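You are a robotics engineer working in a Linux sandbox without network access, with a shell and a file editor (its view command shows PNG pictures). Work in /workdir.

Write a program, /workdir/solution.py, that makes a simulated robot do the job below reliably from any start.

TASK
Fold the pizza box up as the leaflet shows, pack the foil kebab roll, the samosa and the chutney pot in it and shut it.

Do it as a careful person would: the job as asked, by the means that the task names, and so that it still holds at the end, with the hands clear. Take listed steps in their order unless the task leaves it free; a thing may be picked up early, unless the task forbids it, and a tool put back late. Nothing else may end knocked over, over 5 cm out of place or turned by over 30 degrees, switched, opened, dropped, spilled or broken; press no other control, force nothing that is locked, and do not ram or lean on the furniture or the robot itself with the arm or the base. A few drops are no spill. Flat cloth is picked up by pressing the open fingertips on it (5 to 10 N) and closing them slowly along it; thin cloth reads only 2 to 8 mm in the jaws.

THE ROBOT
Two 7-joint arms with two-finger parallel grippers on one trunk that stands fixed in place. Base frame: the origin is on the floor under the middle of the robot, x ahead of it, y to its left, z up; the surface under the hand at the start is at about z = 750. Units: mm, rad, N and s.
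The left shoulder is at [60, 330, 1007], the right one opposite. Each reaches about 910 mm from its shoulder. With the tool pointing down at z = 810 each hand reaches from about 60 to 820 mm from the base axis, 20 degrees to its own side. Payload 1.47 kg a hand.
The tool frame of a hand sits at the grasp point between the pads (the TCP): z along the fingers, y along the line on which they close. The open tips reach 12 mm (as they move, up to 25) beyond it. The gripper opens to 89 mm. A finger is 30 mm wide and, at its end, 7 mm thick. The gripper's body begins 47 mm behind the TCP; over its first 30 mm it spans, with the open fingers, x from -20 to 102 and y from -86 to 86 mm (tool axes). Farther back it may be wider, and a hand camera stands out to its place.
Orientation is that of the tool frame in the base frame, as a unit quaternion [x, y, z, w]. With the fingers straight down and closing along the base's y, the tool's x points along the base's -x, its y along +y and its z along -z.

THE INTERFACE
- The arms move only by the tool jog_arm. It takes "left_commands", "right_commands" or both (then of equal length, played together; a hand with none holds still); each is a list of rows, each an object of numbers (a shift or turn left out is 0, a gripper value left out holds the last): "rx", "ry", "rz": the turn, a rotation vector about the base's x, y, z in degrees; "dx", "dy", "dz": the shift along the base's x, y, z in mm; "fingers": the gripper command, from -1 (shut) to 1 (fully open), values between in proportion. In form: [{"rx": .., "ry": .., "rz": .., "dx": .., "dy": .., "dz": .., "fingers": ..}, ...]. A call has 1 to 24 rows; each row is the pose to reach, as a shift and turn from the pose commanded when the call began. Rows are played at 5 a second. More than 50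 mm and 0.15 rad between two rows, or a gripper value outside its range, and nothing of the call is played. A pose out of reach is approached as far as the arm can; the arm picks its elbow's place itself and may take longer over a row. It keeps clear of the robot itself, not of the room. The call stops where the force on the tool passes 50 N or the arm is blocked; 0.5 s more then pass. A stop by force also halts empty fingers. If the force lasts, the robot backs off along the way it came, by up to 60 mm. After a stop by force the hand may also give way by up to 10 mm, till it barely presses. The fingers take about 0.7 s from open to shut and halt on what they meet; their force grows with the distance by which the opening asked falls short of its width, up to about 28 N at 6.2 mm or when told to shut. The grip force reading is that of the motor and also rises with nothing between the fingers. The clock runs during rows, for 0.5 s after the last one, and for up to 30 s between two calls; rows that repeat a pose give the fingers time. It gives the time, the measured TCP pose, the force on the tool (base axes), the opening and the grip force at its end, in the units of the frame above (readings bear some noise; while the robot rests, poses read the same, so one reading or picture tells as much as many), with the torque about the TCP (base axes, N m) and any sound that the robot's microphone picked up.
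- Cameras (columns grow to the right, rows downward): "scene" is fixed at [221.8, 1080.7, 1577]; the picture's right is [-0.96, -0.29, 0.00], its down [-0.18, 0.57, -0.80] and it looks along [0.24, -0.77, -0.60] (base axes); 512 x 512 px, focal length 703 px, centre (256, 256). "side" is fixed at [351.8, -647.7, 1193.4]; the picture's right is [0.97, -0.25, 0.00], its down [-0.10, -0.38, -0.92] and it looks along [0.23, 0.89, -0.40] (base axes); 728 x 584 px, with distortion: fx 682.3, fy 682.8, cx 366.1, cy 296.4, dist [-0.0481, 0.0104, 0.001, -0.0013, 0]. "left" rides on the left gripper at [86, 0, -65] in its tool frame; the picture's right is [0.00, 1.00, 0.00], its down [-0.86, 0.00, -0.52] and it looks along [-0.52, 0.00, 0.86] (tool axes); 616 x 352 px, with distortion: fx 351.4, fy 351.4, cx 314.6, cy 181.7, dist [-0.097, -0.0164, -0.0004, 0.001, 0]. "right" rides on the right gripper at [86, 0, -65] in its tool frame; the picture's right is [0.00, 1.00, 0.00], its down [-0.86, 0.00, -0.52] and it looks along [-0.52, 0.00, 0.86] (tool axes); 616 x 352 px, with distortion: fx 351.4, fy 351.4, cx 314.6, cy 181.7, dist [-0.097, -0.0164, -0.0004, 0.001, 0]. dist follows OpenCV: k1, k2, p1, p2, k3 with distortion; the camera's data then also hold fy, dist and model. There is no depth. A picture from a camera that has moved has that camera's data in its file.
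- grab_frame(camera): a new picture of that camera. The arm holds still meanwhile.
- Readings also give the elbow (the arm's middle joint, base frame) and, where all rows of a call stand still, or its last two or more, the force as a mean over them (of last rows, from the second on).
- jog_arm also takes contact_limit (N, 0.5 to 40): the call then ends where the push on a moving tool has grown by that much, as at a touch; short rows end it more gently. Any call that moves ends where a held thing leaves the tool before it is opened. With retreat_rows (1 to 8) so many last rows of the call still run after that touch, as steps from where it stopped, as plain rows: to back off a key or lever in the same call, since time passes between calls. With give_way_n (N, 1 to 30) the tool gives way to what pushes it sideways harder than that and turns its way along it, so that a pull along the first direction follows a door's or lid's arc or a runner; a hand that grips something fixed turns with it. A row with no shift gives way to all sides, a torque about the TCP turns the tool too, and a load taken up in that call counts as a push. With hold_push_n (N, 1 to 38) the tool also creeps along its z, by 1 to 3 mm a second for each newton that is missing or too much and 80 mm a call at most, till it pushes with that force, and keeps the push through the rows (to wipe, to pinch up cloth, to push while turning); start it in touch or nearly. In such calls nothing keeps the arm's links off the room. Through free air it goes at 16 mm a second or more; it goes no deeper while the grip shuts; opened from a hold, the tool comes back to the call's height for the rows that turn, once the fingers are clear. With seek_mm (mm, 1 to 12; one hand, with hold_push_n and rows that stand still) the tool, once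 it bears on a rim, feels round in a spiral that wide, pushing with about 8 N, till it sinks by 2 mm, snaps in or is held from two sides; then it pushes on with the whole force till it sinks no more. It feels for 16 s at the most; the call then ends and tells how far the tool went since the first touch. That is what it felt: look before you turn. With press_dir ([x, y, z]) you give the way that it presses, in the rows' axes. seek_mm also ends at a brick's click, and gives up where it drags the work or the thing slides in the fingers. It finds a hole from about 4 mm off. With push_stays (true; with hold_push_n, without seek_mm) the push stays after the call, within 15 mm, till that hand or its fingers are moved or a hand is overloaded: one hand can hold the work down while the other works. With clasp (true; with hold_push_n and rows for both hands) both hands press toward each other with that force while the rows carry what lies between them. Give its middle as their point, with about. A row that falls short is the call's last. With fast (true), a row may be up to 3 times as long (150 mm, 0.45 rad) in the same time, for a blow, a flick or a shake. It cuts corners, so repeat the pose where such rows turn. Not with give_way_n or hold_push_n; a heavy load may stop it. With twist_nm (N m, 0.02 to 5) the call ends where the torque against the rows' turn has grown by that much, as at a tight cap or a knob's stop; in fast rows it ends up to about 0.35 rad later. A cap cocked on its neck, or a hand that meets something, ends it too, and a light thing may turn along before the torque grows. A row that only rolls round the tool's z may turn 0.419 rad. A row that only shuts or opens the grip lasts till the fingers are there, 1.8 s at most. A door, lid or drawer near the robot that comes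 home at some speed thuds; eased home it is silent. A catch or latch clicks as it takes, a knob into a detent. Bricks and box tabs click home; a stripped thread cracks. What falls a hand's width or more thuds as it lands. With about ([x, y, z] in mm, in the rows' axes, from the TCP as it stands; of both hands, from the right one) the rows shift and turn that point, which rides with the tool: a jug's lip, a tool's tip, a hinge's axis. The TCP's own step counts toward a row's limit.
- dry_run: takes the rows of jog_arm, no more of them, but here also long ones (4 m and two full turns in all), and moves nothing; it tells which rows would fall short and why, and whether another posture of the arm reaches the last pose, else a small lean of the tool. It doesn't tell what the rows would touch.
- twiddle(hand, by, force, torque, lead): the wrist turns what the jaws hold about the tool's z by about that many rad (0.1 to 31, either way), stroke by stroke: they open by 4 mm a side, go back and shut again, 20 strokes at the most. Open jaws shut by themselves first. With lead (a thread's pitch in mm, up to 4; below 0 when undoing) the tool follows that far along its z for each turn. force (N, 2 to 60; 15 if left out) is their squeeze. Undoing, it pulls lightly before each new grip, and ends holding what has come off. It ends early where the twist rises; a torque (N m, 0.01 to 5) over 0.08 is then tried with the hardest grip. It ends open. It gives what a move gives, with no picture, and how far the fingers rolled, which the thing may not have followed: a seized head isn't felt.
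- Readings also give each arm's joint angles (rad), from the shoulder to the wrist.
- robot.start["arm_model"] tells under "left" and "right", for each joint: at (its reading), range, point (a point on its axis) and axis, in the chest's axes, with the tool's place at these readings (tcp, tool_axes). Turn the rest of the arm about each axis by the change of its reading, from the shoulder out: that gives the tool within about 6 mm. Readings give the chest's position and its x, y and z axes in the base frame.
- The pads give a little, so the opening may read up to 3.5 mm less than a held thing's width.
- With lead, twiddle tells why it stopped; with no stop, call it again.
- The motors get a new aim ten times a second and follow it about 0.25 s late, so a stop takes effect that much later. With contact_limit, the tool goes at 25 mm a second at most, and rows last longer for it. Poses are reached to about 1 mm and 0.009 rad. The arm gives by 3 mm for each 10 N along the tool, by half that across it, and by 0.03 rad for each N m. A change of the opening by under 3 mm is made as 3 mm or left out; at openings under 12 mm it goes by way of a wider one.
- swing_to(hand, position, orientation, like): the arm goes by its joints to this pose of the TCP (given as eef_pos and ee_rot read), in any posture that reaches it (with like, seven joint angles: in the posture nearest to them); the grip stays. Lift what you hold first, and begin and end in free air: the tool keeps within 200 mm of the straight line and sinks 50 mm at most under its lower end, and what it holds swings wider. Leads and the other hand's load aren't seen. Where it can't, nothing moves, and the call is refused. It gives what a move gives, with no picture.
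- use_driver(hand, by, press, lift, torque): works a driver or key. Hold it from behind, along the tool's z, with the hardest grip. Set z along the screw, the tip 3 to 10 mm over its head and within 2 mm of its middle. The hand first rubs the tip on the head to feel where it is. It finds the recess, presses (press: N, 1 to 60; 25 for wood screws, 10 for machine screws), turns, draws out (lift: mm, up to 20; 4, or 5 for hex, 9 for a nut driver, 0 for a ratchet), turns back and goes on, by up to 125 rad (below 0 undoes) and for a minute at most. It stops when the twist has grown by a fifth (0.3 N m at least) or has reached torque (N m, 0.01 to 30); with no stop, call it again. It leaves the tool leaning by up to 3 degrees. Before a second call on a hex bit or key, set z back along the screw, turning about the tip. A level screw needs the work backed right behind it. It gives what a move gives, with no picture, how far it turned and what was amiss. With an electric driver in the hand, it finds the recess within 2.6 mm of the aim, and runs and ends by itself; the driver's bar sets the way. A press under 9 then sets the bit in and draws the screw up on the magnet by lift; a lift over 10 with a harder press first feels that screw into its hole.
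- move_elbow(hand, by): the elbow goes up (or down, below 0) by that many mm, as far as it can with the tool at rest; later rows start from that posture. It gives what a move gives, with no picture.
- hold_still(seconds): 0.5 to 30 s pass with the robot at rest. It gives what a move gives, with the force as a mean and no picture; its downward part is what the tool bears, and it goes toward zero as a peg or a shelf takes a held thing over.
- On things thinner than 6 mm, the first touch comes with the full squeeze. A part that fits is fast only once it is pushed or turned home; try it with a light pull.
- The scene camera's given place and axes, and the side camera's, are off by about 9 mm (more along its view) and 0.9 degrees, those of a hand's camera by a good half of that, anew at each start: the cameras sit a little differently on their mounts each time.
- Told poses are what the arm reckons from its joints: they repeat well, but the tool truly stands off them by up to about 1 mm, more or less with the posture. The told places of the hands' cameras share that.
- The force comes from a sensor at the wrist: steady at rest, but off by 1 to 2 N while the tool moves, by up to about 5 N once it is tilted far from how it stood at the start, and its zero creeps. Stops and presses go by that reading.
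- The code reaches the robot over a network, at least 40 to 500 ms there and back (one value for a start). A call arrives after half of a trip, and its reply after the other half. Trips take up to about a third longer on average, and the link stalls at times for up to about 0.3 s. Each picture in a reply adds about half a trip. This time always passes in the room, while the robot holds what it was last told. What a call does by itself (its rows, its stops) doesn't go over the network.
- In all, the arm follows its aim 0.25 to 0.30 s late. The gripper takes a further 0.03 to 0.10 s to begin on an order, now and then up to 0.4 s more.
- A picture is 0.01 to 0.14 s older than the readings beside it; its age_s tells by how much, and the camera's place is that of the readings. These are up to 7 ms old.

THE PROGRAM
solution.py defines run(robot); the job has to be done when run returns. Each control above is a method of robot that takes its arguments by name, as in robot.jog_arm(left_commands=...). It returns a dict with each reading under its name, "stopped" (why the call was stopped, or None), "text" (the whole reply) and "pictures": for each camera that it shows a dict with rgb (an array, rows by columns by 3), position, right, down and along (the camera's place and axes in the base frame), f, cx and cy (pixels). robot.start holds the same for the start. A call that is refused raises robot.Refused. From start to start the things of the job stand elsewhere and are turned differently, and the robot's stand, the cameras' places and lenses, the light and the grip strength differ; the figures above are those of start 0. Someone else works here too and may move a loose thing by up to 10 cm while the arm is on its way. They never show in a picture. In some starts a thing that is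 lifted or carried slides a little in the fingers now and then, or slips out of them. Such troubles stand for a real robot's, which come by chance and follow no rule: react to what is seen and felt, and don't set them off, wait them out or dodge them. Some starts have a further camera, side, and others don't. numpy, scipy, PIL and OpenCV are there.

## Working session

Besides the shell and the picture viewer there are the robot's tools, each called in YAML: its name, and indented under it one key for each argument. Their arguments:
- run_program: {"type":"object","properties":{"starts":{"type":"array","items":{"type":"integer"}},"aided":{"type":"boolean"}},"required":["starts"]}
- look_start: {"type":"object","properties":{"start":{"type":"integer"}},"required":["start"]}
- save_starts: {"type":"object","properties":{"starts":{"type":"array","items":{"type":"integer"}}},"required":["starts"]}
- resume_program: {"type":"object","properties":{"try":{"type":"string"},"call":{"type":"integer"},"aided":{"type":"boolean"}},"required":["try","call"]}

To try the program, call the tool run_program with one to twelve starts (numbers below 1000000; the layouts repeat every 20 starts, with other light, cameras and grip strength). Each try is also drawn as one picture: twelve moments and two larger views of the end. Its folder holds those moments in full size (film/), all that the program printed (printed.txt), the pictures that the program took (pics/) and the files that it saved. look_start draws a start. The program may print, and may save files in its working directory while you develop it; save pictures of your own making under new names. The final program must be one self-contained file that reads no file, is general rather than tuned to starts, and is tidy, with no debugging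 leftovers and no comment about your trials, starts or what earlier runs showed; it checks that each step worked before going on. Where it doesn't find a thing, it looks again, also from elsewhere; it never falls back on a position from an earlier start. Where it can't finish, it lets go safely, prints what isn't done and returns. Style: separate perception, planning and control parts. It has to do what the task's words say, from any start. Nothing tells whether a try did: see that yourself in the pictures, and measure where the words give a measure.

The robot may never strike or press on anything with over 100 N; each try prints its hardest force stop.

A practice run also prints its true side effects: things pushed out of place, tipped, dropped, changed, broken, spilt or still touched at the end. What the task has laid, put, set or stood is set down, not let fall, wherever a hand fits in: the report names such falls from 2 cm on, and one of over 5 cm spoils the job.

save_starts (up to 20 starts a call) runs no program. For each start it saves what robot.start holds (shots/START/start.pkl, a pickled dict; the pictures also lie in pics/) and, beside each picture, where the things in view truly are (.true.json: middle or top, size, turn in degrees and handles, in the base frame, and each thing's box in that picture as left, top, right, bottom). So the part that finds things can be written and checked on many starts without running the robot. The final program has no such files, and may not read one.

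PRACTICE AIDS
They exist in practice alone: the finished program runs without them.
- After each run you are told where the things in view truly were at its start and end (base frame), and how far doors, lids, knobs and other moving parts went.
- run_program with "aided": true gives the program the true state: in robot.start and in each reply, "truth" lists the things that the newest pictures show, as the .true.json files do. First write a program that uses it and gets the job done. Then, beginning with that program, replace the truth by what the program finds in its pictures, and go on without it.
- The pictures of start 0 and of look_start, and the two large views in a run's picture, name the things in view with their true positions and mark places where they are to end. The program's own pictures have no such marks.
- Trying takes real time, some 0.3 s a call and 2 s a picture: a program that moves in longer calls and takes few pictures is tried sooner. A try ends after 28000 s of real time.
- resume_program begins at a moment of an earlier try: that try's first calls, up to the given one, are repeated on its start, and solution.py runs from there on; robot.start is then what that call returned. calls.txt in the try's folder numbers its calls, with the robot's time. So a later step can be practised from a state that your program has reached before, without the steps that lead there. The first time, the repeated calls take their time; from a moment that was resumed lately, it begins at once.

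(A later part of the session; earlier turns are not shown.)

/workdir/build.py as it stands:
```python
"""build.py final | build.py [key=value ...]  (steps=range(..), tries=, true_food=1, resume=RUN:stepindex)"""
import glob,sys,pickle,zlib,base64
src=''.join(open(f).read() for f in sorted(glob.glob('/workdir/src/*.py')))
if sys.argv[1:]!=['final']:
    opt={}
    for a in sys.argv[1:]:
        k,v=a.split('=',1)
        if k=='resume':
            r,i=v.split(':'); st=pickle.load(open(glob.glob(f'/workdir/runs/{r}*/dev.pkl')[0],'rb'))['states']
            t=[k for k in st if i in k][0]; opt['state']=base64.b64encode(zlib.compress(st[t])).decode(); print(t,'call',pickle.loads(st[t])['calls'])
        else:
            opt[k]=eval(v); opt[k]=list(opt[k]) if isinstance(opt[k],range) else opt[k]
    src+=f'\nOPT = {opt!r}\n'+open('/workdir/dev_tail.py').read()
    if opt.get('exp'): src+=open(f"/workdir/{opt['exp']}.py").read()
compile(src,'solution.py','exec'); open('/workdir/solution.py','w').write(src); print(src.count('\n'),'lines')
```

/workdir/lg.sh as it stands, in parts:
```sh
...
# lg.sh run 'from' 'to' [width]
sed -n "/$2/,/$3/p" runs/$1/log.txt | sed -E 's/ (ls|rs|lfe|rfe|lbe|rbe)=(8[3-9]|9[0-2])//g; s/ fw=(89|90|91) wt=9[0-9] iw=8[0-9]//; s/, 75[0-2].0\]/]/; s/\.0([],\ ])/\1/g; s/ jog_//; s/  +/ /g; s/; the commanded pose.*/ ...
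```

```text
truly, at the start (base frame, mm): pizza box middle [553.0, 40.0, 751.0], turned 32.0 degrees; foil kebab roll middle [770.0, 19.0, 764.0], turned -73.0 degrees; pizza box inside top [552.0, 41.0, 753.0], turned 32.0 degrees; samosa middle [772.0, 133.0, 764.0], turned 25.0 degrees; chutney pot middle [761.0, -175.0, 764.0], turned -90.0 degrees; pizza box left front ear middle [516.0, -126.0, 751.0], turned to -0.0 degrees (shut 90.0, open 0.0); pizza box left side middle [452.0, -22.0, 751.0], turned to 0.0 degrees (shut 90.0, open 0.0); toothpick holder middle [479.0, -311.0, 764.0], turned -46.0 degrees; holder cap middle [454.0, -334.0, 764.0], turned -49.0 degrees; pizza box lid middle [426.0, 245.0, 751.0], turned to 0.0 degrees (shut 90.0, open 0.0); pizza box front wall middle [617.0, -65.0, 751.0], turned to -0.0 degrees (shut 90.0, open 0.0); pizza box back wall middle [488.0, 145.0, 751.0], turned to 0.0 degrees (shut 90.0, open 0.0); pizza box wall top middle [633.0, -91.0, 751.0], turned to -0.0 degrees (shut 90.0, open 0.0); pizza box left lid wing middle [332.0, 192.0, 751.0], turned to 0.0 degrees (shut 90.0, open 0.0); pizza box inner wall middle [648.0, -116.0, 751.0], turned to -0.0 degrees (shut 90.0, open 0.0); pizza box left back ear middle [388.0, 82.0, 751.0], turned to 0.0 degrees (shut 90.0, open 0.0)
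truly, at the end (base frame, mm): pizza box middle [537.0, 97.0, 751.0], turned 21.0 degrees; foil kebab roll middle [565.0, 133.0, 767.0], turned -68.0 degrees; pizza box inside top [536.0, 99.0, 753.0], turned 21.0 degrees; samosa middle [483.0, 125.0, 767.0], turned 111.0 degrees; chutney pot middle [513.0, 64.0, 767.0], turned -129.0 degrees; holder cap middle [454.0, -334.0, 764.0], turned -49.0 degrees; toothpick holder middle [479.0, -311.0, 764.0], turned -46.0 degrees; pizza box left back ear middle [446.0, 162.0, 778.0], turned to 90.0 degrees (shut 90.0, open 0.0); pizza box back wall middle [503.0, 187.0, 778.0], turned to 90.5 degrees (shut 90.0, open 0.0); pizza box right back ear middle [562.0, 206.0, 778.0], turned to 90.0 degrees (shut 90.0, open 0.0); curry plate middle [496.0, -467.0, 764.0], turned -50.0 degrees; pizza box lid middle [535.0, 101.0, 802.0], turned to 91.0 degrees (shut 90.0, open 0.0); pizza box left lid wing middle [454.0, 68.0, 781.0], turned to 88.0 degrees (shut 90.0, open 0.0); pizza box left side middle [451.0, 65.0, 778.0], turned to 89.8 degrees (shut 90.0, open 0.0); pizza box left front ear middle [512.0, -12.0, 778.0], turned to 89.6 degrees (shut 90.0, open 0.0)
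truly, parts that move: pizza box left front ear turns from 90 (shut) to 0 (open) degrees: -0 at the start, -72.7 to 149.8 on the way, 89.6 at the end; pizza box left side turns from 90 (shut) to 0 (open) degrees: 0 at the start, 0 to 159.3 on the way, 89.8 at the end; pizza box lid turns from 90 (shut) to 0 (open) degrees: 0 at the start, -1.3 to 91 on the way, 91 at the end; pizza box front wall turns from 90 (shut) to 0 (open) degrees: -0 at the start, -0 to 90.6 on the way, 89.5 at the end; pizza box back wall turns from 90 (shut) to 0 (open) degrees: 0 at the start, -0.2 to 90.5 on the way, 90.5 at the end; pizza box wall top turns from 90 (shut) to 0 (open) degrees: -0 at the start, -0 to 97.6 on the way, 93.5 at the end; pizza box left lid wing turns from 90 (shut) to 0 (open) degrees: 0 at the start, -0.7 to 94.5 on the way, 88 at the end; pizza box inner wall turns from 90 (shut) to 0 (open) degrees: -0 at the start, -0 to 109.8 on the way, 85.7 at the end
The box is packed and shut.

start 110: the program ran to its end; ended at 1151 s after 593 calls; force stops 0; side effects: none; picture: runs/105_start110/film.png
truly, at the start (base frame, mm): pizza box middle [530.0, 84.0, 751.0], turned 1.0 degrees; foil kebab roll middle [787.0, 88.0, 764.0], turned -109.0 degrees; pizza box inside top [530.0, 86.0, 753.0], turned 1.0 degrees; samosa middle [753.0, 244.0, 764.0], turned 109.0 degrees; chutney pot middle [777.0, -84.0, 764.0], turned -47.0 degrees; toothpick holder middle [479.0, -211.0, 764.0], turned -46.0 degrees; pizza box left front ear middle [415.0, -41.0, 751.0], turned to -0.0 degrees (shut 90.0, open 0.0); holder cap middle [454.0, -234.0, 764.0], turned -49.0 degrees; pizza box inner wall middle [534.0, -98.0, 751.0], turned to -0.0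 degrees (shut 90.0, open 0.0); pizza box wall top middle [533.0, -69.0, 751.0], turned to -0.0 degrees (shut 90.0, open 0.0); pizza box front wall middle [533.0, -39.0, 751.0], turned to -0.0 degrees (shut 90.0, open 0.0); pizza box lid middle [526.0, 325.0, 751.0], turned to 0.0 degrees (shut 90.0, open 0.0); pizza box right lid wing middle [634.0, 331.0, 751.0], turned to 0.0 degrees (shut 90.0, open 0.0); pizza box lid flap middle [524.0, 439.0, 751.0], turned to 0.0 degrees (shut 90.0, open 0.0); pizza box back wall middle [528.0, 207.0, 751.0], turned to 0.0 degrees (shut 90.0, open 0.0); pizza box left side middle [412.0, 82.0, 751.0], turned to 0.0 degrees (shut 90.0, open 0.0)
truly, at the end (base frame, mm): pizza box middle [517.0, 66.0, 751.0], turned 13.0 degrees; foil kebab roll middle [551.0, 95.0, 767.0], turned -78.0 degrees; pizza box inside top [516.0, 68.0, 753.0], turned 13.0 degrees; samosa middle [478.0, 98.0, 767.0], turned -139.0 degrees; chutney pot middle [487.0, 38.0, 767.0], turned -154.0 degrees; holder cap middle [454.0, -234.0, 764.0], turned -49.0 degrees; toothpick holder middle [479.0, -211.0, 764.0], turned -46.0 degrees; pizza box left back ear middle [435.0, 143.0, 778.0], turned to 90.0 degrees (shut 90.0, open 0.0); curry plate middle [496.0, -367.0, 764.0], turned -50.0 degrees; pizza box back wall middle [495.0, 160.0, 778.0], turned to 90.5 degrees (shut 90.0, open 0.0); jug lid middle [682.0, -452.0, 970.0], turned 28.0 degrees; pizza box left front ear middle [477.0, -39.0, 778.0], turned to 89.6 degrees (shut 90.0, open 0.0); pizza box right back ear middle [557.0, 171.0, 778.0], turned to 90.0 degrees (shut 90.0, open 0.0); pizza box wall top middle [537.0, -25.0, 804.0], turned to 93.5 degrees (shut 90.0, open 0.0); pizza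 box left lid wing middle [431.0, 48.0, 780.0], turned to 88.0 degrees (shut 90.0, open 0.0); pizza box lid middle [516.0, 71.0, 801.0], turned to 91.5 degrees (shut 90.0, open 0.0)
truly, parts that move: pizza box left front ear turns from 90 (shut) to 0 (open) degrees: -0 at the start, -74.8 to 152.3 on the way, 89.6 at the end; pizza box inner wall turns from 90 (shut) to 0 (open) degrees: -0 at the start, -0 to 109 on the way, 85.7 at the end; pizza box wall top turns from 90 (shut) to 0 (open) degrees: -0 at the start, -0 to 97.4 on the way, 93.5 at the end; pizza box front wall turns from 90 (shut) to 0 (open) degrees: -0 at the start, -0.1 to 90.5 on the way, 89.5 at the end; pizza box lid turns from 90 (shut) to 0 (open) degrees: 0 at the start, -1 to 91.5 on the way, 91.5 at the end; pizza box right lid wing turns from 90 (shut) to 0 (open) degrees: 0 at the start, 0 to 97 on the way, 88 at the end; pizza box lid flap turns from 90 (shut) to 0 (open) degrees: 0 at the start, 0 to 171.1 on the way, 100 at the end; pizza box back wall turns from 90 (shut) to 0 (open) degrees: 0 at the start, -0.1 to 90.5 on the way, 90.5 at the end
The box is packed and shut.

start 111: the program ran to its end; ended at 1149 s after 692 calls; force stops 1, the hardest at 50 N; side effects: none; picture: runs/105_start111/film.png
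truly, at the start (base frame, mm): pizza box middle [419.0, 198.0, 751.0], turned 11.0 degrees; foil kebab roll middle [636.0, 44.0, 764.0], turned 90.0 degrees; pizza box inside top [419.0, 200.0, 753.0], turned 11.0 degrees; samosa middle [635.0, 177.0, 764.0], turned -11.0 degrees; chutney pot middle [596.0, -63.0, 764.0], turned -40.0 degrees; pizza box inner wall middle [456.0, 19.0, 751.0], turned to -0.0 degrees (shut 90.0, open 0.0); pizza box wall top middle [450.0, 48.0, 751.0], turned to -0.0 degrees (shut 90.0, open 0.0); pizza box front wall middle [444.0, 77.0, 751.0], turned to -0.0 degrees (shut 90.0, open 0.0); peach saucer middle [495.0, -195.0, 761.0], turned -90.0 degrees; toothpick holder middle [329.0, -161.0, 764.0], turned -46.0 degrees; pizza box left front ear middle [328.0, 55.0, 751.0], turned to -0.0 degrees (shut 90.0, open 0.0); pizza box right front ear middle [559.0, 101.0, 751.0], turned to -0.0 degrees (shut 90.0, open 0.0); holder cap middle [305.0, -184.0, 764.0], turned -49.0 degrees; pizza box back wall middle [395.0, 319.0, 751.0], turned to 0.0 degrees (shut 90.0, open 0.0); pizza box left back ear middle [280.0, 295.0, 751.0], turned to 0.0 degrees (shut 90.0, open 0.0); pizza box left side middle [304.0, 175.0, 751.0], turned to 0.0 degrees (shut 90.0, open 0.0)
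truly, at the end (base frame, mm): pizza box middle [432.0, -1.0, 751.0], turned 25.0 degrees; foil kebab roll middle [458.0, 32.0, 767.0], turned 115.0 degrees; pizza box inside top [431.0, 0.0, 753.0], turned 25.0 degrees; samosa middle [388.0, 29.0, 767.0], turned -65.0 degrees; chutney pot middle [409.0, -36.0, 767.0], turned -45.0 degrees; jug lid middle [532.0, -402.0, 970.0], turned 28.0 degrees; curry plate middle [346.0, -317.0, 764.0], turned -50.0 degrees; water jug middle [510.0, -414.0, 859.0], turned 28.0 degrees; holder cap middle [305.0, -184.0, 764.0], turned -49.0 degrees; toothpick holder middle [329.0, -161.0, 764.0], turned -46.0 degrees; pizza box left front ear middle [414.0, -112.0, 778.0], turned to 89.6 degrees (shut 90.0, open 0.0); pizza box wall top middle [470.0, -86.0, 804.0], turned to 93.4 degrees (shut 90.0, open 0.0); peach saucer middle [495.0, -195.0, 761.0], turned -90.0 degrees; pizza box front wall middle [472.0, -89.0, 778.0], turned to 89.5 degrees (shut 90.0, open 0.0); pizza box left lid wing middle [351.0, -36.0, 781.0], turned to 88.0 degrees (shut 90.0, open 0.0); pizza box left side middle [348.0, -39.0, 778.0], turned to 89.9 degrees (shut 90.0, open 0.0)
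truly, parts that move: pizza box inner wall turns from 90 (shut) to 0 (open) degrees: -0 at the start, -0 to 109.4 on the way, 85.8 at the end; pizza box wall top turns from 90 (shut) to 0 (open) degrees: -0 at the start, -0 to 98 on the way, 93.4 at the end; pizza box front wall turns from 90 (shut) to 0 (open) degrees: -0 at the start, -0.1 to 90.6 on the way, 89.5 at the end; pizza box left front ear turns from 90 (shut) to 0 (open) degrees: -0 at the start, -74 to 151.7 on the way, 89.6 at the end; pizza box right front ear turns from 90 (shut) to 0 (open) degrees: -0 at the start, -77.6 to 149.4 on the way, 89.6 at the end; pizza box back wall turns from 90 (shut) to 0 (open) degrees: 0 at the start, -0.2 to 90.5 on the way, 90.5 at the end; pizza box left back ear turns from 90 (shut) to 0 (open) degrees: 0 at the start, -74 to 152.3 on the way, 90 at the end; pizza box left side turns from 90 (shut) to 0 (open) degrees: 0 at the start, 0 to 159.7 on the way, 89.9 at the end
Setback in the step 'fold the lid's right wing up': stopped in row 7 (left hand): the force on the tool changed by as much as was asked; the commanded pose now lies on the row's line, as far along as the tool got
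Setback in the step 'fold the lid's left wing up': stopped in row 4 (left hand): the force on the tool passed its limit at 50 N (the readings are from after the stop); the commanded pose is now the measured one
The box is packed and shut.
```

View /workdir/runs/105_start102/film.png

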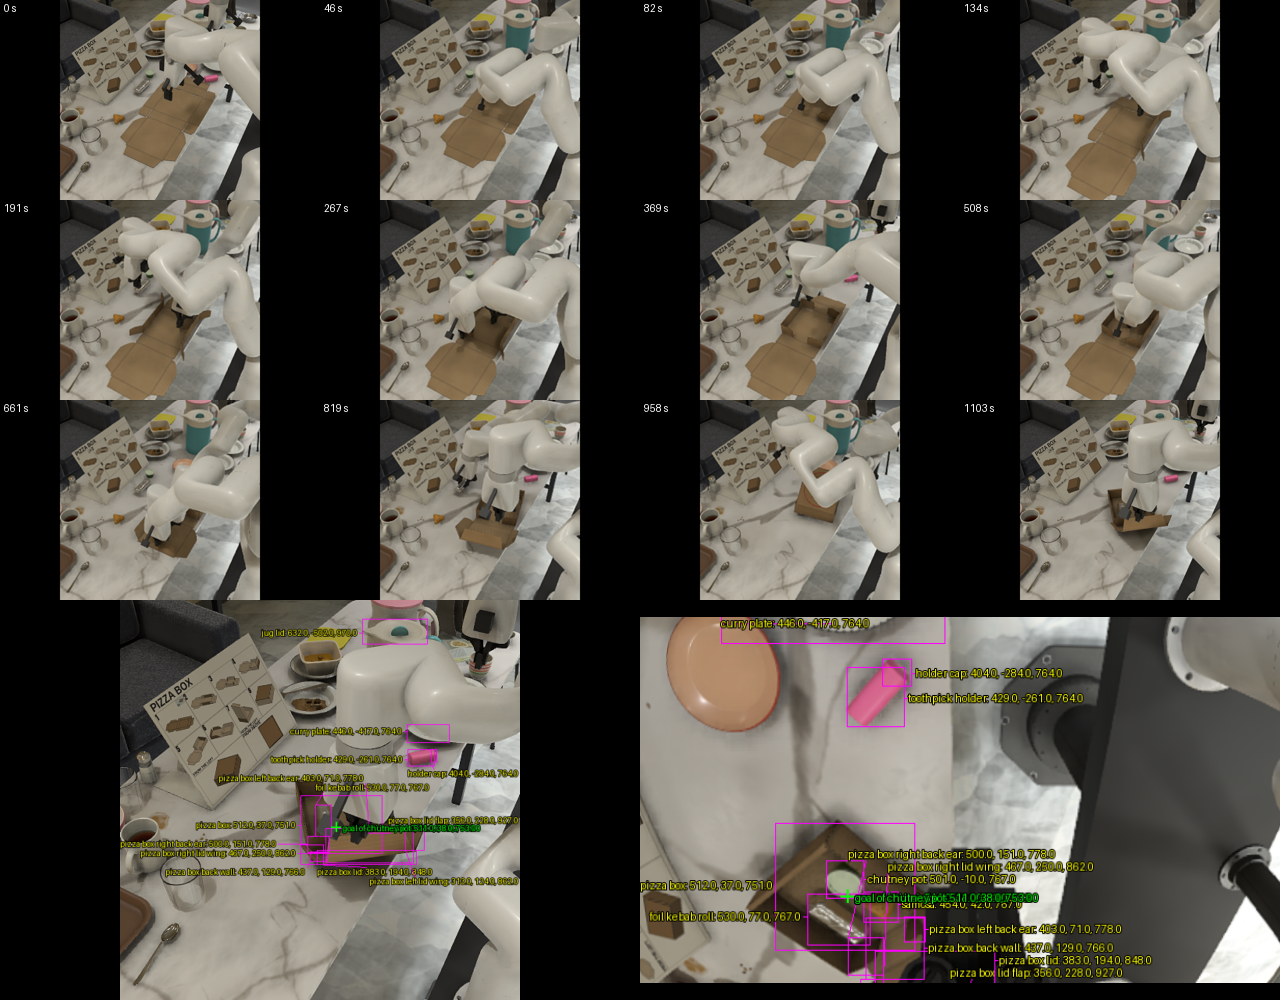

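```bash
cd /workdir; sed -n '560,650p' runs/105_start102/calls.txt | cut -c1-140; ls runs/105_start102/pics | tail -50 | tr '\n' ' '
```

```text
560 942.5 s jog_arm
561 944.0 s jog_arm
562 945.4 s jog_arm
563 950.0 s jog_arm
564 950.1 s grab_frame
565 950.2 s grab_frame
566 953.6 s jog_arm
567 953.6 s grab_frame
568 953.8 s grab_frame
569 956.3 s jog_arm
570 956.4 s grab_frame
571 956.5 s grab_frame
572 958.0 s jog_arm
573 958.8 s jog_arm
574 961.5 s swing_to
575 966.8 s swing_to
576 967.6 s jog_arm
577 970.1 s swing_to
578 975.3 s swing_to
579 975.4 s grab_frame
580 975.5 s grab_frame
581 978.7 s swing_to
582 983.1 s swing_to
583 983.2 s grab_frame
584 983.3 s grab_frame
585 985.5 s swing_to
586 987.6 s swing_to
587 987.7 s grab_frame
588 987.8 s grab_frame
589 992.0 s swing_to
590 994.8 s swing_to
591 994.8 s grab_frame
592 996.2 s jog_arm
593 997.4 s jog_arm
594 1000.3 s jog_arm
595 1003.5 s jog_arm
596 1004.8 s jog_arm
597 1008.9 s jog_arm
598 1010.1 s jog_arm
599 1011.7 s jog_arm
600 1012.9 s jog_arm
601 1013.0 s grab_frame
602 1015.3 s swing_to
603 1017.6 s swing_to
604 1022.8 s swing_to
605 1025.8 s jog_arm
606 1025.8 s grab_frame
607 1026.0 s grab_frame
608 1029.7 s jog_arm
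609 1031.1 s jog_arm
610 1032.5 s jog_arm
611 1036.7 s jog_arm
612 1036.8 s grab_frame
613 1036.9 s grab_frame
614 1040.3 s jog_arm
615 1040.4 s grab_frame
616 1040.5 s grab_frame
617 1042.1 s jog_arm
618 1042.9 s jog_arm
619 1045.3 s swing_to
620 1050.3 s swing_to
621 1051.2 s jog_arm
622 1053.7 s swing_to
623 1058.9 s swing_to
624 1058.9 s grab_frame
625 1059.0 s grab_frame
626 1062.3 s swing_to
627 1066.7 s swing_to
628 1066.8 s grab_frame
629 1066.9 s grab_frame
630 1069.0 s swing_to
631 1071.2 s swing_to
632 1071.2 s grab_frame
633 1071.3 s grab_frame
634 1074.9 s swing_to
635 1076.8 s swing_to
636 1077.6 s jog_arm
637 1080.1 s swing_to
638 1085.3 s swing_to
639 1085.3 s grab_frame
640 1085.5 s grab_frame
641 1088.7 s swing_to
642 1093.1 s swing_to
643 1093.2 s grab_frame
644 1093.3 s grab_frame
645 1095.5 s swing_to
646 1097.6 s swing_to
647 1097.7 s grab_frame
648 1097.8 s grab_frame
649 1101.5 s swing_to
650 1103.3 s swing_to
636_right.json 636_right.png 639_left.json 639_left.png 640_right.json 640_right.png 643_left.json 643_left.png 644_right.json 644_right.png 647_left.json 647_left.png 658_left.json 658_left.png 663_left.json 663_left.png 664_right.json 664_right.png 669_left.json 669_left.png 670_right.json 670_right.png 672_left.json 672_left.png 673_right.json 673_right.png 681_left.json 681_left.png 682_right.json 682_right.png 686_left.json 686_left.png 687_right.json 687_right.png 690_left.json 690_left.png 691_right.json 691_right.png 697_left.json 697_left.png 698_right.json 698_right.png 701_left.json 701_left.png 702_right.json 702_right.png 705_left.json 705_left.png 706_right.json 706_right.png 
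```

```bash
cd /workdir; python3 build.py tries=4
```

```text
2181 lines
```

run_program:
  starts: [102,111]
  aided: true

```text
start 102: the program ran to its end; ended at 1068 s after 636 calls; force stops 0; side effects: none; picture: runs/106_start102/film.png
truly, at the start (base frame, mm): pizza box middle [496.0, -21.0, 751.0], turned 1.0 degrees; foil kebab roll middle [710.0, -33.0, 764.0], turned -93.0 degrees; pizza box inside top [496.0, -19.0, 753.0], turned 1.0 degrees; samosa middle [684.0, 210.0, 764.0], turned 135.0 degrees; chutney pot middle [730.0, -138.0, 764.0], turned -68.0 degrees; pizza box back wall middle [493.0, 102.0, 751.0], turned to 0.0 degrees (shut 90.0, open 0.0); pizza box left lid wing middle [383.0, 221.0, 751.0], turned to 0.0 degrees (shut 90.0, open 0.0); pizza box lid middle [491.0, 220.0, 751.0], turned to 0.0 degrees (shut 90.0, open 0.0); pizza box left back ear middle [375.0, 99.0, 751.0], turned to 0.0 degrees (shut 90.0, open 0.0); pizza box right lid wing middle [598.0, 226.0, 751.0], turned to 0.0 degrees (shut 90.0, open 0.0); toothpick holder middle [429.0, -261.0, 764.0], turned -46.0 degrees; pizza box lid flap middle [488.0, 333.0, 751.0], turned to 0.0 degrees (shut 90.0, open 0.0); pizza box right back ear middle [611.0, 104.0, 751.0], turned to 0.0 degrees (shut 90.0, open 0.0); holder cap middle [404.0, -284.0, 764.0], turned -49.0 degrees; pizza box left side middle [378.0, -24.0, 751.0], turned to 0.0 degrees (shut 90.0, open 0.0); pizza box left front ear middle [381.0, -146.0, 751.0], turned to -0.0 degrees (shut 90.0, open 0.0)
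truly, at the end (base frame, mm): pizza box middle [470.0, 0.0, 751.0], turned 15.0 degrees; foil kebab roll middle [506.0, 28.0, 767.0], turned -75.0 degrees; pizza box inside top [470.0, 1.0, 753.0], turned 15.0 degrees; samosa middle [419.0, 34.0, 767.0], turned 105.0 degrees; chutney pot middle [439.0, -36.0, 767.0], turned -173.0 degrees; holder cap middle [405.0, -285.0, 764.0], turned 134.0 degrees; toothpick holder middle [429.0, -261.0, 764.0], turned 134.0 degrees; pizza box left front ear middle [435.0, -107.0, 778.0], turned to 89.6 degrees (shut 90.0, open 0.0); pizza box wall top middle [495.0, -91.0, 804.0], turned to 93.5 degrees (shut 90.0, open 0.0); curry plate middle [446.0, -417.0, 764.0], turned -50.0 degrees; pizza box front wall middle [496.0, -94.0, 778.0], turned to 89.5 degrees (shut 90.0, open 0.0); pizza box inner wall middle [494.0, -87.0, 778.0], turned to 85.7 degrees (shut 90.0, open 0.0); pizza box lid flap middle [492.0, -80.0, 778.0], turned to 98.8 degrees (shut 90.0, open 0.0); pizza box left lid wing middle [385.0, -22.0, 781.0], turned to 88.0 degrees (shut 90.0, open 0.0); pizza box left side middle [382.0, -24.0, 778.0], turned to 89.8 degrees (shut 90.0, open 0.0); jug lid middle [632.0, -502.0, 970.0], turned 28.0 degrees
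truly, parts that move: pizza box back wall turns from 90 (shut) to 0 (open) degrees: 0 at the start, -0.1 to 90.5 on the way, 90.5 at the end; pizza box left lid wing turns from 90 (shut) to 0 (open) degrees: 0 at the start, -0.2 to 94.3 on the way, 88 at the end; pizza box lid turns from 90 (shut) to 0 (open) degrees: 0 at the start, -1.1 to 91.2 on the way, 91.2 at the end; pizza box left back ear turns from 90 (shut) to 0 (open) degrees: 0 at the start, -74.6 to 151.4 on the way, 90 at the end; pizza box right lid wing turns from 90 (shut) to 0 (open) degrees: 0 at the start, 0 to 96.8 on the way, 88 at the end; pizza box lid flap turns from 90 (shut) to 0 (open) degrees: 0 at the start, 0 to 171.1 on the way, 98.8 at the end; pizza box right back ear turns from 90 (shut) to 0 (open) degrees: 0 at the start, -76.7 to 151.2 on the way, 90 at the end; pizza box left side turns from 90 (shut) to 0 (open) degrees: 0 at the start, 0 to 159.9 on the way, 89.8 at the end
Setback in the step 'fold one side up': the finger slipped off the flap's end
The box is packed and shut.

start 111: the program ran to its end; ended at 988 s after 602 calls; force stops 0; side effects: none; picture: runs/106_start111/film.png
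truly, at the start (base frame, mm): pizza box middle [419.0, 198.0, 751.0], turned 11.0 degrees; foil kebab roll middle [636.0, 44.0, 764.0], turned 90.0 degrees; pizza box inside top [419.0, 200.0, 753.0], turned 11.0 degrees; samosa middle [635.0, 177.0, 764.0], turned -11.0 degrees; chutney pot middle [596.0, -63.0, 764.0], turned -40.0 degrees; pizza box inner wall middle [456.0, 19.0, 751.0], turned to -0.0 degrees (shut 90.0, open 0.0); pizza box wall top middle [450.0, 48.0, 751.0], turned to -0.0 degrees (shut 90.0, open 0.0); pizza box front wall middle [444.0, 77.0, 751.0], turned to -0.0 degrees (shut 90.0, open 0.0); peach saucer middle [495.0, -195.0, 761.0], turned -90.0 degrees; toothpick holder middle [329.0, -161.0, 764.0], turned -46.0 degrees; pizza box left front ear middle [328.0, 55.0, 751.0], turned to -0.0 degrees (shut 90.0, open 0.0); pizza box right front ear middle [559.0, 101.0, 751.0], turned to -0.0 degrees (shut 90.0, open 0.0); holder cap middle [305.0, -184.0, 764.0], turned -49.0 degrees; pizza box back wall middle [395.0, 319.0, 751.0], turned to 0.0 degrees (shut 90.0, open 0.0); pizza box left back ear middle [280.0, 295.0, 751.0], turned to 0.0 degrees (shut 90.0, open 0.0); pizza box left side middle [304.0, 175.0, 751.0], turned to 0.0 degrees (shut 90.0, open 0.0)
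truly, at the end (base frame, mm): pizza box middle [433.0, 0.0, 751.0], turned 25.0 degrees; foil kebab roll middle [457.0, 32.0, 767.0], turned 115.0 degrees; pizza box inside top [432.0, 1.0, 753.0], turned 25.0 degrees; samosa middle [385.0, 32.0, 767.0], turned -5.0 degrees; chutney pot middle [412.0, -35.0, 767.0], turned -106.0 degrees; jug lid middle [532.0, -402.0, 970.0], turned 28.0 degrees; curry plate middle [346.0, -317.0, 764.0], turned -50.0 degrees; water jug middle [510.0, -414.0, 859.0], turned 28.0 degrees; holder cap middle [305.0, -184.0, 764.0], turned -49.0 degrees; toothpick holder middle [329.0, -161.0, 764.0], turned -46.0 degrees; pizza box left front ear middle [416.0, -111.0, 778.0], turned to 89.6 degrees (shut 90.0, open 0.0); pizza box wall top middle [473.0, -85.0, 804.0], turned to 93.7 degrees (shut 90.0, open 0.0); peach saucer middle [495.0, -195.0, 761.0], turned -90.0 degrees; pizza box left side middle [350.0, -39.0, 778.0], turned to 89.9 degrees (shut 90.0, open 0.0); pizza box front wall middle [474.0, -88.0, 778.0], turned to 89.5 degrees (shut 90.0, open 0.0); pizza box left lid wing middle [353.0, -36.0, 780.0], turned to 88.0 degrees (shut 90.0, open 0.0)
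truly, parts that move: pizza box inner wall turns from 90 (shut) to 0 (open) degrees: -0 at the start, -0 to 109.2 on the way, 85.6 at the end; pizza box wall top turns from 90 (shut) to 0 (open) degrees: -0 at the start, -0 to 97.9 on the way, 93.7 at the end; pizza box front wall turns from 90 (shut) to 0 (open) degrees: -0 at the start, -0 to 90.6 on the way, 89.5 at the end; pizza box left front ear turns from 90 (shut) to 0 (open) degrees: -0 at the start, -75.6 to 151.6 on the way, 89.6 at the end; pizza box right front ear turns from 90 (shut) to 0 (open) degrees: -0 at the start, -76.4 to 149 on the way, 89.6 at the end; pizza box back wall turns from 90 (shut) to 0 (open) degrees: 0 at the start, -0.3 to 90.5 on the way, 90.5 at the end; pizza box left back ear turns from 90 (shut) to 0 (open) degrees: 0 at the start, -75.5 to 152.3 on the way, 90 at the end; pizza box left side turns from 90 (shut) to 0 (open) degrees: 0 at the start, 0 to 160.2 on the way, 89.9 at the end
The box is packed and shut.
```

```bash
cd /workdir; sed -n '545,560p' runs/105_start102/calls.txt | tr '\n' ';'; echo; ls runs/105_start102/pics | grep png | tail -42 | head -22 | tr '\n' ' '; cat mont.py; echo; sed -n '/STEP shut the lid/,$p' runs/106_start102/log.txt | sed -E 's/ (ls|rs|lfe|rfe|lbe|rbe)=(8[3-9]|9[0-2])//g; s/ fw=(89|90|91) wt=9[0-9] iw=8[0-9]//; s/, 75[0-2].0\]/]/; s/\.0([],\ ])/\1/g; s/ jog_//; s/  +/ /g' | cut -c1-230 | head -32
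```

```text
545 913.1 s jog_arm;546 914.6 s jog_arm;547 916.1 s jog_arm;548 917.4 s jog_arm;549 918.2 s jog_arm;550 919.6 s jog_arm;551 921.9 s swing_to;552 924.6 s swing_to;553 924.7 s grab_frame;554 927.7 s swing_to;555 930.0 s swing_to;556 935.1 s swing_to;557 938.8 s jog_arm;558 938.8 s grab_frame;559 939.0 s grab_frame;560 942.5 s jog_arm;
550_left.png 552_left.png 561_right.png 577_left.png 580_right.png 582_right.png 591_left.png 608_left.png 613_left.png 614_right.png 619_left.png 620_right.png 622_left.png 623_right.png 625_left.png 626_right.png 635_left.png 636_right.png 639_left.png 640_right.png 643_left.png 644_right.png import sys,cv2,glob,numpy as np
# mont.py out cols scale files...
out,cols,sc=sys.argv[1],int(sys.argv[2]),float(sys.argv[3])
ims=[]
for f in sys.argv[4:]:
    im=cv2.imread(f); im=(255*(im/255.)**0.8).astype(np.uint8)
    k=sc*616/im.shape[1] if im.shape[0]==352 else sc*352/im.shape[0]*1.0
    im=cv2.resize(im,None,fx=k,fy=k,interpolation=cv2.INTER_AREA if k<1 else cv2.INTER_CUBIC)
    cv2.putText(im,f.split('/')[-1][:-4],(3,14),0,.45,(0,255,255)); ims.append(im)
H=max(i.shape[0] for i in ims); W=max(i.shape[1] for i in ims)
ims=[np.pad(i,((0,H-i.shape[0]),(0,W-i.shape[1]),(0,0))) for i in ims]
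ims+=[np.zeros_like(ims[0])]*(-len(ims)%cols)
cv2.imwrite(out,np.vstack([np.hstack(ims[i:i+cols]) for i in range(0,len(ims),cols)]))

STEP shut the lid call 594 cpu 25
 # 595 1004.3 swin l [ 329.8 330.2 1080. ] F[-0.3 0.4 -0.1] g0.0/17.4 [[472, 3] 12 bw=27 l=-1 lf=99 llw=46 rlw=50]
 # 596 1006.6 swin l [561.9 291.8 939.2] F[-0.3 0.2 0.6] g0.0/17.6 [[472, 3] 12 bw=27 l=-1 lf=99 llw=46 rlw=50]
 # 597 1011.7 swin r [392.1 -51.9 946.2] F[ 0.4 -0.3 0.6] g0.0/16.8 [[472, 3] 12 bw=27 l=-1 lf=99 llw=46 rlw=50]
 # 598 1015.3 l [562.6 293.1 939.8] F[-0.2 0.4 0.4] g0.0/17.3 r [272.8 231.3 938.4] F[ 0.2 -0.3 0.1] g0.0/16.9 [[472, 3] 12 bw=27 l=-1 lf=99 llw=46 rlw=50]
FIT 74 q=0.85 err -0.9 -2 -0.3 rlw=51/50 lf=96/99 llw=47/45.9 bw=26/26.9 l=0/-0.9
 # 601 1019.2 l [562.1 288.8 870.5] F[-0.3 0.3 0.5] g0.0/17 r [272.8 228.3 869.8] F[ 0.4 -0.4 0.6] g0.0/17.1 [[472, 3] 12 bw=27 l=-1 lf=99 llw=46 rlw=50]
 # 602 1020.6 l [535.5 283.9 870.8] F[1.8 1. 0.7] g0.0/17.4 r [300.1 233.4 869.7] F[-1.9 0.3 1. ] g0.0/16.9 [[472, 3] 12 bw=25 l=-1 lf=99 llw=65 rlw=71]
 # 603 1022 l [523.8 281.1 871.1] F[5.4 2.4 0.4] g0.0/15.8 r [312. 236.6 869.3] F[-4.5 -2.2 1.2] g0.0/15.9 [[472, 2] 11 bw=24 l=-1 lf=99 llw=85 rlw=92]
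 # 604 1026.5 l [550.4 146.9 961.9] F[4.5 1.8 0.8] g0.0/16.3 r [339.9 102.3 960. ] F[-5.1 -0.7 1.3] g0.0/15.5 [[472, 0] 12 bw=68 l=7 lf=99 llw=89 rlw=91]
FIT 76 q=0.83 err -0.7 -0.7 0.2 bw=68/67.9 l=7/7.1
 # 607 1030 l [572.2 41. 939.6] F[4.8 1.2 1.6] g0.0/16 r [362.9 -5.9 937.8] F[-4.2 -0.3 0.7] g0.0/16.1 [[472, 0] 13 bw=68 l=23 lf=99 llw=91 rlw=92]
FIT 78 q=0.68 err -1.4 -1.3 0.8 bw=90/67.9 l=24/22.9
 # 610 1032.3 l [578.5 11.6 907.2] F[4.4 1.1 1.5] g0.0/16.3 r [370.4 -41.2 905.3] F[-4.1 -0.1 0.3] g0.0/15.7 [[472, 0] 14 bw=68 l=42 lf=99 llw=91 rlw=91]
FIT 80 q=0.45 err -1 -0.9 1.1 bw=88/67.9 l=45/42.0
FIT 80 q=0.50 err -0.8 -1 0.9 bw=91/67.9 l=45/42.0
 # 613 1035.7 l [584.1 -10.9 837. ] F[3.4 2.4 1.4] g0.0/16.7 r [377.4 -68.1 834.8] F[-3.7 -1. 0.5] g0.0/16.5 [[471, 0] 15 bw=68 l=73 lf=99 llw=91 rlw=91]
 # 614 1037.1 l [592.3 -9.8 836.4] F[-0.4 0.4 0.4] g0.0/17.6 r [368.7 -70.1 835.5] F[ 0.4 -0.5 0.4] g0.0/16.9 [[470, 0] 15 bw=68 l=73 lf=99 llw=88 rlw=88]
 # 615 1038.2 l [601. -7.4 875.9] F[-0.2 0.3 0.1] g0.0/17.6 r [360. -72.9 875.4] F[ 0.3 -0.2 0.3] g0.0/16.9 [[470, 0] 15 bw=68 l=73 lf=99 llw=88 rlw=88]
 # 616 1039.3 l [601.2 -7.2 940.4] F[-0.2 0.4 0.8] g0.0/17.1 [[470, 0] 15 bw=68 l=73 lf=99 llw=88 rlw=88]
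 # 617 1040.3 r [359.7 -72.3 940.2] F[ 0.4 -0.3 0.4] g0.0/17.1 [[470, 0] 15 bw=68 l=73 lf=99 llw=88 rlw=88]
 # 618 1045.7 swin r [ 329.5 -269.8 1080.3] F[ 0.1 -0.1 0.3] g0.0/16.6 [[470, 0] 15 bw=90 l=73 lf=99 llw=88 rlw=88]
 # 619 1047.2 swin l [482.3 -44.8 984.1] F[ 0. 0.8 -0.4] g0.0/17.7 [[470, 0] 15 bw=90 l=73 lf=99 llw=88 rlw=88]
FIT 81 q=0.99 err -0.3 0.5 0.2 bw=89/90.4 l=74/73.4
FIT 81 q=0.98 err 0.1 0.7 0.3 bw=89/90.4 l=73/73.4
 # 621 1048.8 l [481.6 -43.2 904.5] F[-0.6 0.7 0.1] g0.0/17.5 [[470, 0] 15 bw=90 l=73 lf=99 llw=88 rlw=88]
 # 622 1050.2 l [481.6 -43.3 883.8] F[-0.5 0.6 0. ] g0.0/17.4 [[470, 0] 15 bw=90 l=73 lf=99 llw=88 rlw=88]
 # 623 1051.4 l [482. -43.6 870. ] F[0.2 0.2 2.2] g0.0/17.1 [[470, 0] 15 bw=90 l=74 lf=99 llw=88 rlw=88]
 # 624 1052.4 l [481.5 -43.3 859.7] F[-0.7 0.4 1.5] g0.0/17.8 [[470, 0] 15 bw=90 l=78 lf=99 llw=88 rlw=88]
 # 625 1053.5 l [481.5 -43.3 849.4] F[-0.1 -0.1 1.8] g0.0/17.6 [[470, 0] 15 bw=90 l=82 lf=99 llw=88 rlw=88]
 # 626 1054.5 l [481.5 -43.5 842.5] F[-0.1 0.3 1.8] g0.0/16.8 [[470, 0] 15 bw=90 l=84 lf=99 llw=88 rlw=88]
 # 627 1055.5 l [481.8 -43.7 837.3] F[ 0.1 -0.1 2.2] g0.0/17.7 [[470, 0] 15 bw=90 l=86 lf=99 llw=88 rlw=88]
```

```bash
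cd /workdir; for d in runs/{075,104,106}_start*; do echo "${d#runs/} $(sed -n '/STEP shut the lid/,/SETBACK\|^DONE/p' $d/log.txt | grep '^FIT' | awk '{printf "%s %s(%s %s %s) | ", $2,substr($3,3),$5,$6,$7}' | cut -c1-190)"; done; python3 mont.py v.png 2 1 runs/105_start102/pics/{619_left,620_right,622_left,623_right,625_left,626_right}.png
```

```text
075_start43 70 0.61(-2.9 0.3 -0.5) | 70 0.61(-2.8 0.3 -0.5) | 72 0.52(-1.9 4.7 -0.1) | 72 0.47(-0.1 -1.7 -0.1) | 74 0.67(-0.3 2.8 -0.5) | 76 0.76(0.2 1.7 -0.6) | 78 0.84(-0.4 -1.1 -0.3) | 79 0.99(1.3 -1
075_start44 77 0.90(0.5 1.2 -0.3) | 78 0.90(-0.1 1.3 -0.2) | 80 0.71(-3.7 -1.0 -0.3) | 82 0.63(-2.9 2.6 -0.5) | 84 0.77(-0.9 -0.1 0.0) | 86 0.71(-1.9 -1.1 -0.7) | 88 0.80(-1.2 -0.8 -0.4) | 89 1.00(-0.3 
075_start46 62 0.85(0.1 -1.1 0.6) | 64 0.90(-1.0 -0.1 -0.5) | 66 0.95(-0.7 0.1 -0.2) | 68 0.87(-0.9 -0.6 0.0) | 70 0.83(-1.1 -1.1 0.5) | 71 0.98(0.2 -0.6 0.4) | 71 0.98(0.7 -0.4 0.4) | 72 0.95(-0.1 -1.0
075_start47 69 0.86(-0.0 0.1 0.0) | 70 0.85(0.9 -0.1 0.4) | 72 0.86(1.5 0.0 0.4) | 74 0.72(1.1 0.7 0.4) | 76 0.70(1.1 -1.5 -0.8) | 78 0.65(1.2 -0.9 0.0) | 80 0.56(0.7 0.3 0.1) | 80 0.52(-0.8 1.7 1.3) | 
075_start48 
075_start50 69 0.79(0.4 -0.2 -0.1) | 71 0.97(0.4 -0.0 -0.1) | 73 0.93(0.5 -0.1 -0.2) | 75 0.90(0.4 0.1 -0.1) | 77 0.64(1.7 -0.3 0.3) | 78 0.96(0.0 0.1 0.3) | 78 1.00(0.8 0.5 0.3) | 79 0.96(-0.6 -0.6 0.3
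075_start52 62 0.85(1.4 -1.9 0.2) | 64 0.81(0.3 0.3 -0.5) | 66 0.74(1.1 -1.2 -0.4) | 68 0.74(1.2 -1.7 -0.8) | 70 0.64(1.2 -0.9 -0.9) | 71 1.00(1.7 -1.5 -0.4) | 71 0.99(2.3 -1.3 -0.4) | 72 0.96(0.6 -1.8 
075_start54 
075_start61 64 0.90(0.1 -0.3 -0.2) | 66 0.86(-0.2 -1.2 0.2) | 68 0.88(0.3 -0.2 -0.5) | 70 0.86(0.3 -0.3 -0.5) | 72 0.86(0.2 -1.5 -0.3) | 73 1.00(1.1 0.3 -0.3) | 73 1.00(1.6 0.4 -0.2) | 74 0.95(0.2 -0.0 
075_start69 62 0.76(-0.8 -0.9 -0.2) | 64 0.88(-1.1 -0.4 0.1) | 66 0.91(-0.8 -0.2 0.4) | 68 0.85(-0.9 -1.5 0.4) | 70 0.71(-1.0 -1.2 -0.4) | 71 0.97(-0.7 -0.7 -0.4) | 71 0.97(-0.6 -0.6 -0.3) | 72 0.95(-1.
075_start71 68 0.67(0.5 1.1 0.6) | 70 0.88(0.7 -0.9 0.2) | 72 0.83(0.4 -1.2 0.4) | 74 0.82(0.4 -1.4 -0.6) | 76 0.47(-0.9 -0.5 -1.1) | 76 0.37(0.4 -0.8 0.8) | 
075_start76 74 0.80(1.1 -0.5 0.4) | 76 0.72(1.1 0.2 -0.1) | 78 0.80(0.5 -1.4 0.0) | 80 0.79(0.0 0.2 0.5) | 82 0.78(-0.4 -2.3 0.4) | 83 0.98(-0.6 -1.4 0.4) | 83 0.92(0.3 -1.2 0.4) | 84 0.98(-0.3 -2.1 0.4
104_start60 68 0.68(-0.9 0.0 -0.2) | 70 0.59(-1.5 2.2 -0.3) | 70 0.66(-1.3 1.8 0.1) | 72 0.86(-0.0 0.6 -0.3) | 74 0.68(-0.2 0.6 -0.2) | 75 0.98(2.0 1.2 -0.6) | 75 0.98(2.1 1.3 -0.6) | 76 0.95(1.2 0.7 -0
104_start62 66 0.79(-0.4 -1.9 0.1) | 68 0.96(-0.3 -1.7 -0.2) | 70 0.95(-0.4 -1.8 0.2) | 72 0.89(-0.9 -1.1 -0.3) | 73 0.97(-0.9 -0.9 -0.2) | 73 1.00(-0.4 -0.6 -0.2) | 74 0.99(-0.6 -0.4 0.1) | 74 0.99(-0.
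104_start63 66 0.84(0.6 0.2 0.5) | 68 0.84(-0.8 -0.1 -0.5) | 70 0.87(-0.4 -1.1 -0.5) | 72 0.79(-0.0 -1.3 -0.3) | 73 1.00(0.4 -0.6 -0.2) | 73 0.99(1.3 -0.3 -0.2) | 74 0.94(-0.5 -1.6 -0.2) | 74 0.97(-0.9 
104_start67 74 0.93(0.2 -0.5 0.2) | 76 0.84(-0.2 1.3 0.4) | 78 0.93(0.1 -0.1 0.6) | 80 0.80(-0.3 -0.6 -0.3) | 81 0.99(0.2 0.2 -0.3) | 81 0.99(0.5 0.4 -0.3) | 82 0.98(-0.3 -0.9 -0.2) | 82 0.98(-0.3 -0.9 
104_start72 69 0.88(0.3 -0.9 -0.1) | 71 0.92(-0.7 1.0 0.1) | 73 0.93(-0.4 -0.4 0.4) | 75 0.88(0.5 -0.0 -0.4) | 76 1.00(-0.1 -0.7 -0.1) | 76 1.00(0.6 -0.5 -0.1) | 77 0.95(-0.2 -1.0 0.1) | 77 0.96(-0.2 -1
104_start73 66 0.83(-1.3 -1.1 -0.2) | 68 0.92(-0.9 -1.3 0.5) | 70 0.94(-1.3 -1.0 0.1) | 72 0.87(-1.4 -0.5 0.5) | 73 1.00(-1.2 0.9 0.4) | 73 0.99(-0.6 1.1 0.4) | 74 0.97(-1.9 -0.7 0.4) | 74 0.96(-1.8 -0.
104_start78 68 0.83(2.1 -0.0 0.6) | 70 0.94(0.5 -0.7 0.5) | 72 0.87(-0.2 -1.0 0.6) | 74 0.86(-0.4 -0.9 -0.2) | 75 0.99(0.0 -0.7 0.2) | 75 1.00(0.5 -0.4 0.2) | 76 0.89(0.0 -1.5 0.3) | 76 0.90(0.0 -1.5 0.
104_start79 66 0.91(-0.3 -0.1 -0.1) | 68 0.94(-0.8 -0.5 -0.1) | 70 0.92(-1.1 -0.9 -0.1) | 72 0.89(-0.8 -1.0 0.1) | 73 1.00(0.7 0.3 0.3) | 73 1.00(1.1 0.5 0.3) | 74 0.94(-0.8 -0.0 0.4) | 74 0.95(-0.8 -0.
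104_start81 66 0.79(-0.0 -0.7 0.1) | 68 0.85(-0.1 -1.4 0.4) | 70 0.84(-1.0 -0.9 -0.5) | 72 0.83(-0.9 -0.7 -0.4) | 73 1.00(-0.5 -0.5 -0.1) | 73 1.00(0.2 -0.3 -0.1) | 74 0.96(-1.5 -1.1 -0.0) | 74 0.94(-1.
104_start85 66 0.81(-0.4 -0.1 0.3) | 68 0.83(-0.8 0.4 -0.5) | 70 0.95(-0.8 -0.4 -0.0) | 72 0.91(-0.2 -0.5 0.3) | 73 0.99(0.1 0.5 -0.0) | 73 1.00(0.2 0.7 -0.0) | 74 0.99(-0.4 -0.7 0.1) | 74 0.98(-0.4 -0.
104_start88 66 0.78(-0.8 -1.6 -0.3) | 68 0.76(0.1 0.5 0.1) | 70 0.75(0.5 -0.9 -0.8) | 72 0.78(0.3 -1.0 -0.5) | 73 0.99(1.2 -0.4 0.1) | 73 0.99(1.5 -0.2 0.1) | 74 0.95(0.0 -1.0 0.1) | 74 0.95(0.0 -1.0 0.
104_start91 68 0.69(-0.7 0.3 0.0) | 70 0.83(-1.0 0.4 -0.1) | 72 0.84(-0.2 -0.3 0.3) | 74 0.81(-0.8 -0.8 -0.6) | 75 0.95(0.3 -1.2 -0.2) | 75 0.95(0.9 -0.8 -0.2) | 76 0.99(-0.7 -1.7 -0.2) | 76 0.99(-0.6 -
106_start102 74 0.85(-0.9 -2.0 -0.3) | 76 0.83(-0.7 -0.7 0.2) | 78 0.68(-1.4 -1.3 0.8) | 80 0.45(-1.0 -0.9 1.1) | 80 0.50(-0.8 -1.0 0.9) | 81 0.99(-0.3 0.5 0.2) | 81 0.98(0.1 0.7 0.3) | 82 0.98(-1.0 -0.5
106_start111 68 0.79(0.1 -1.4 -0.3) | 70 0.87(-0.0 -1.5 -0.1) | 72 0.88(0.4 -1.1 -0.8) | 74 0.84(-0.4 -0.4 -0.4) | 75 0.97(1.2 -1.2 -0.1) | 75 0.99(2.3 -0.5 0.0) | 76 0.95(0.6 -0.1 -0.1) | 76 0.95(0.6 -0
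```

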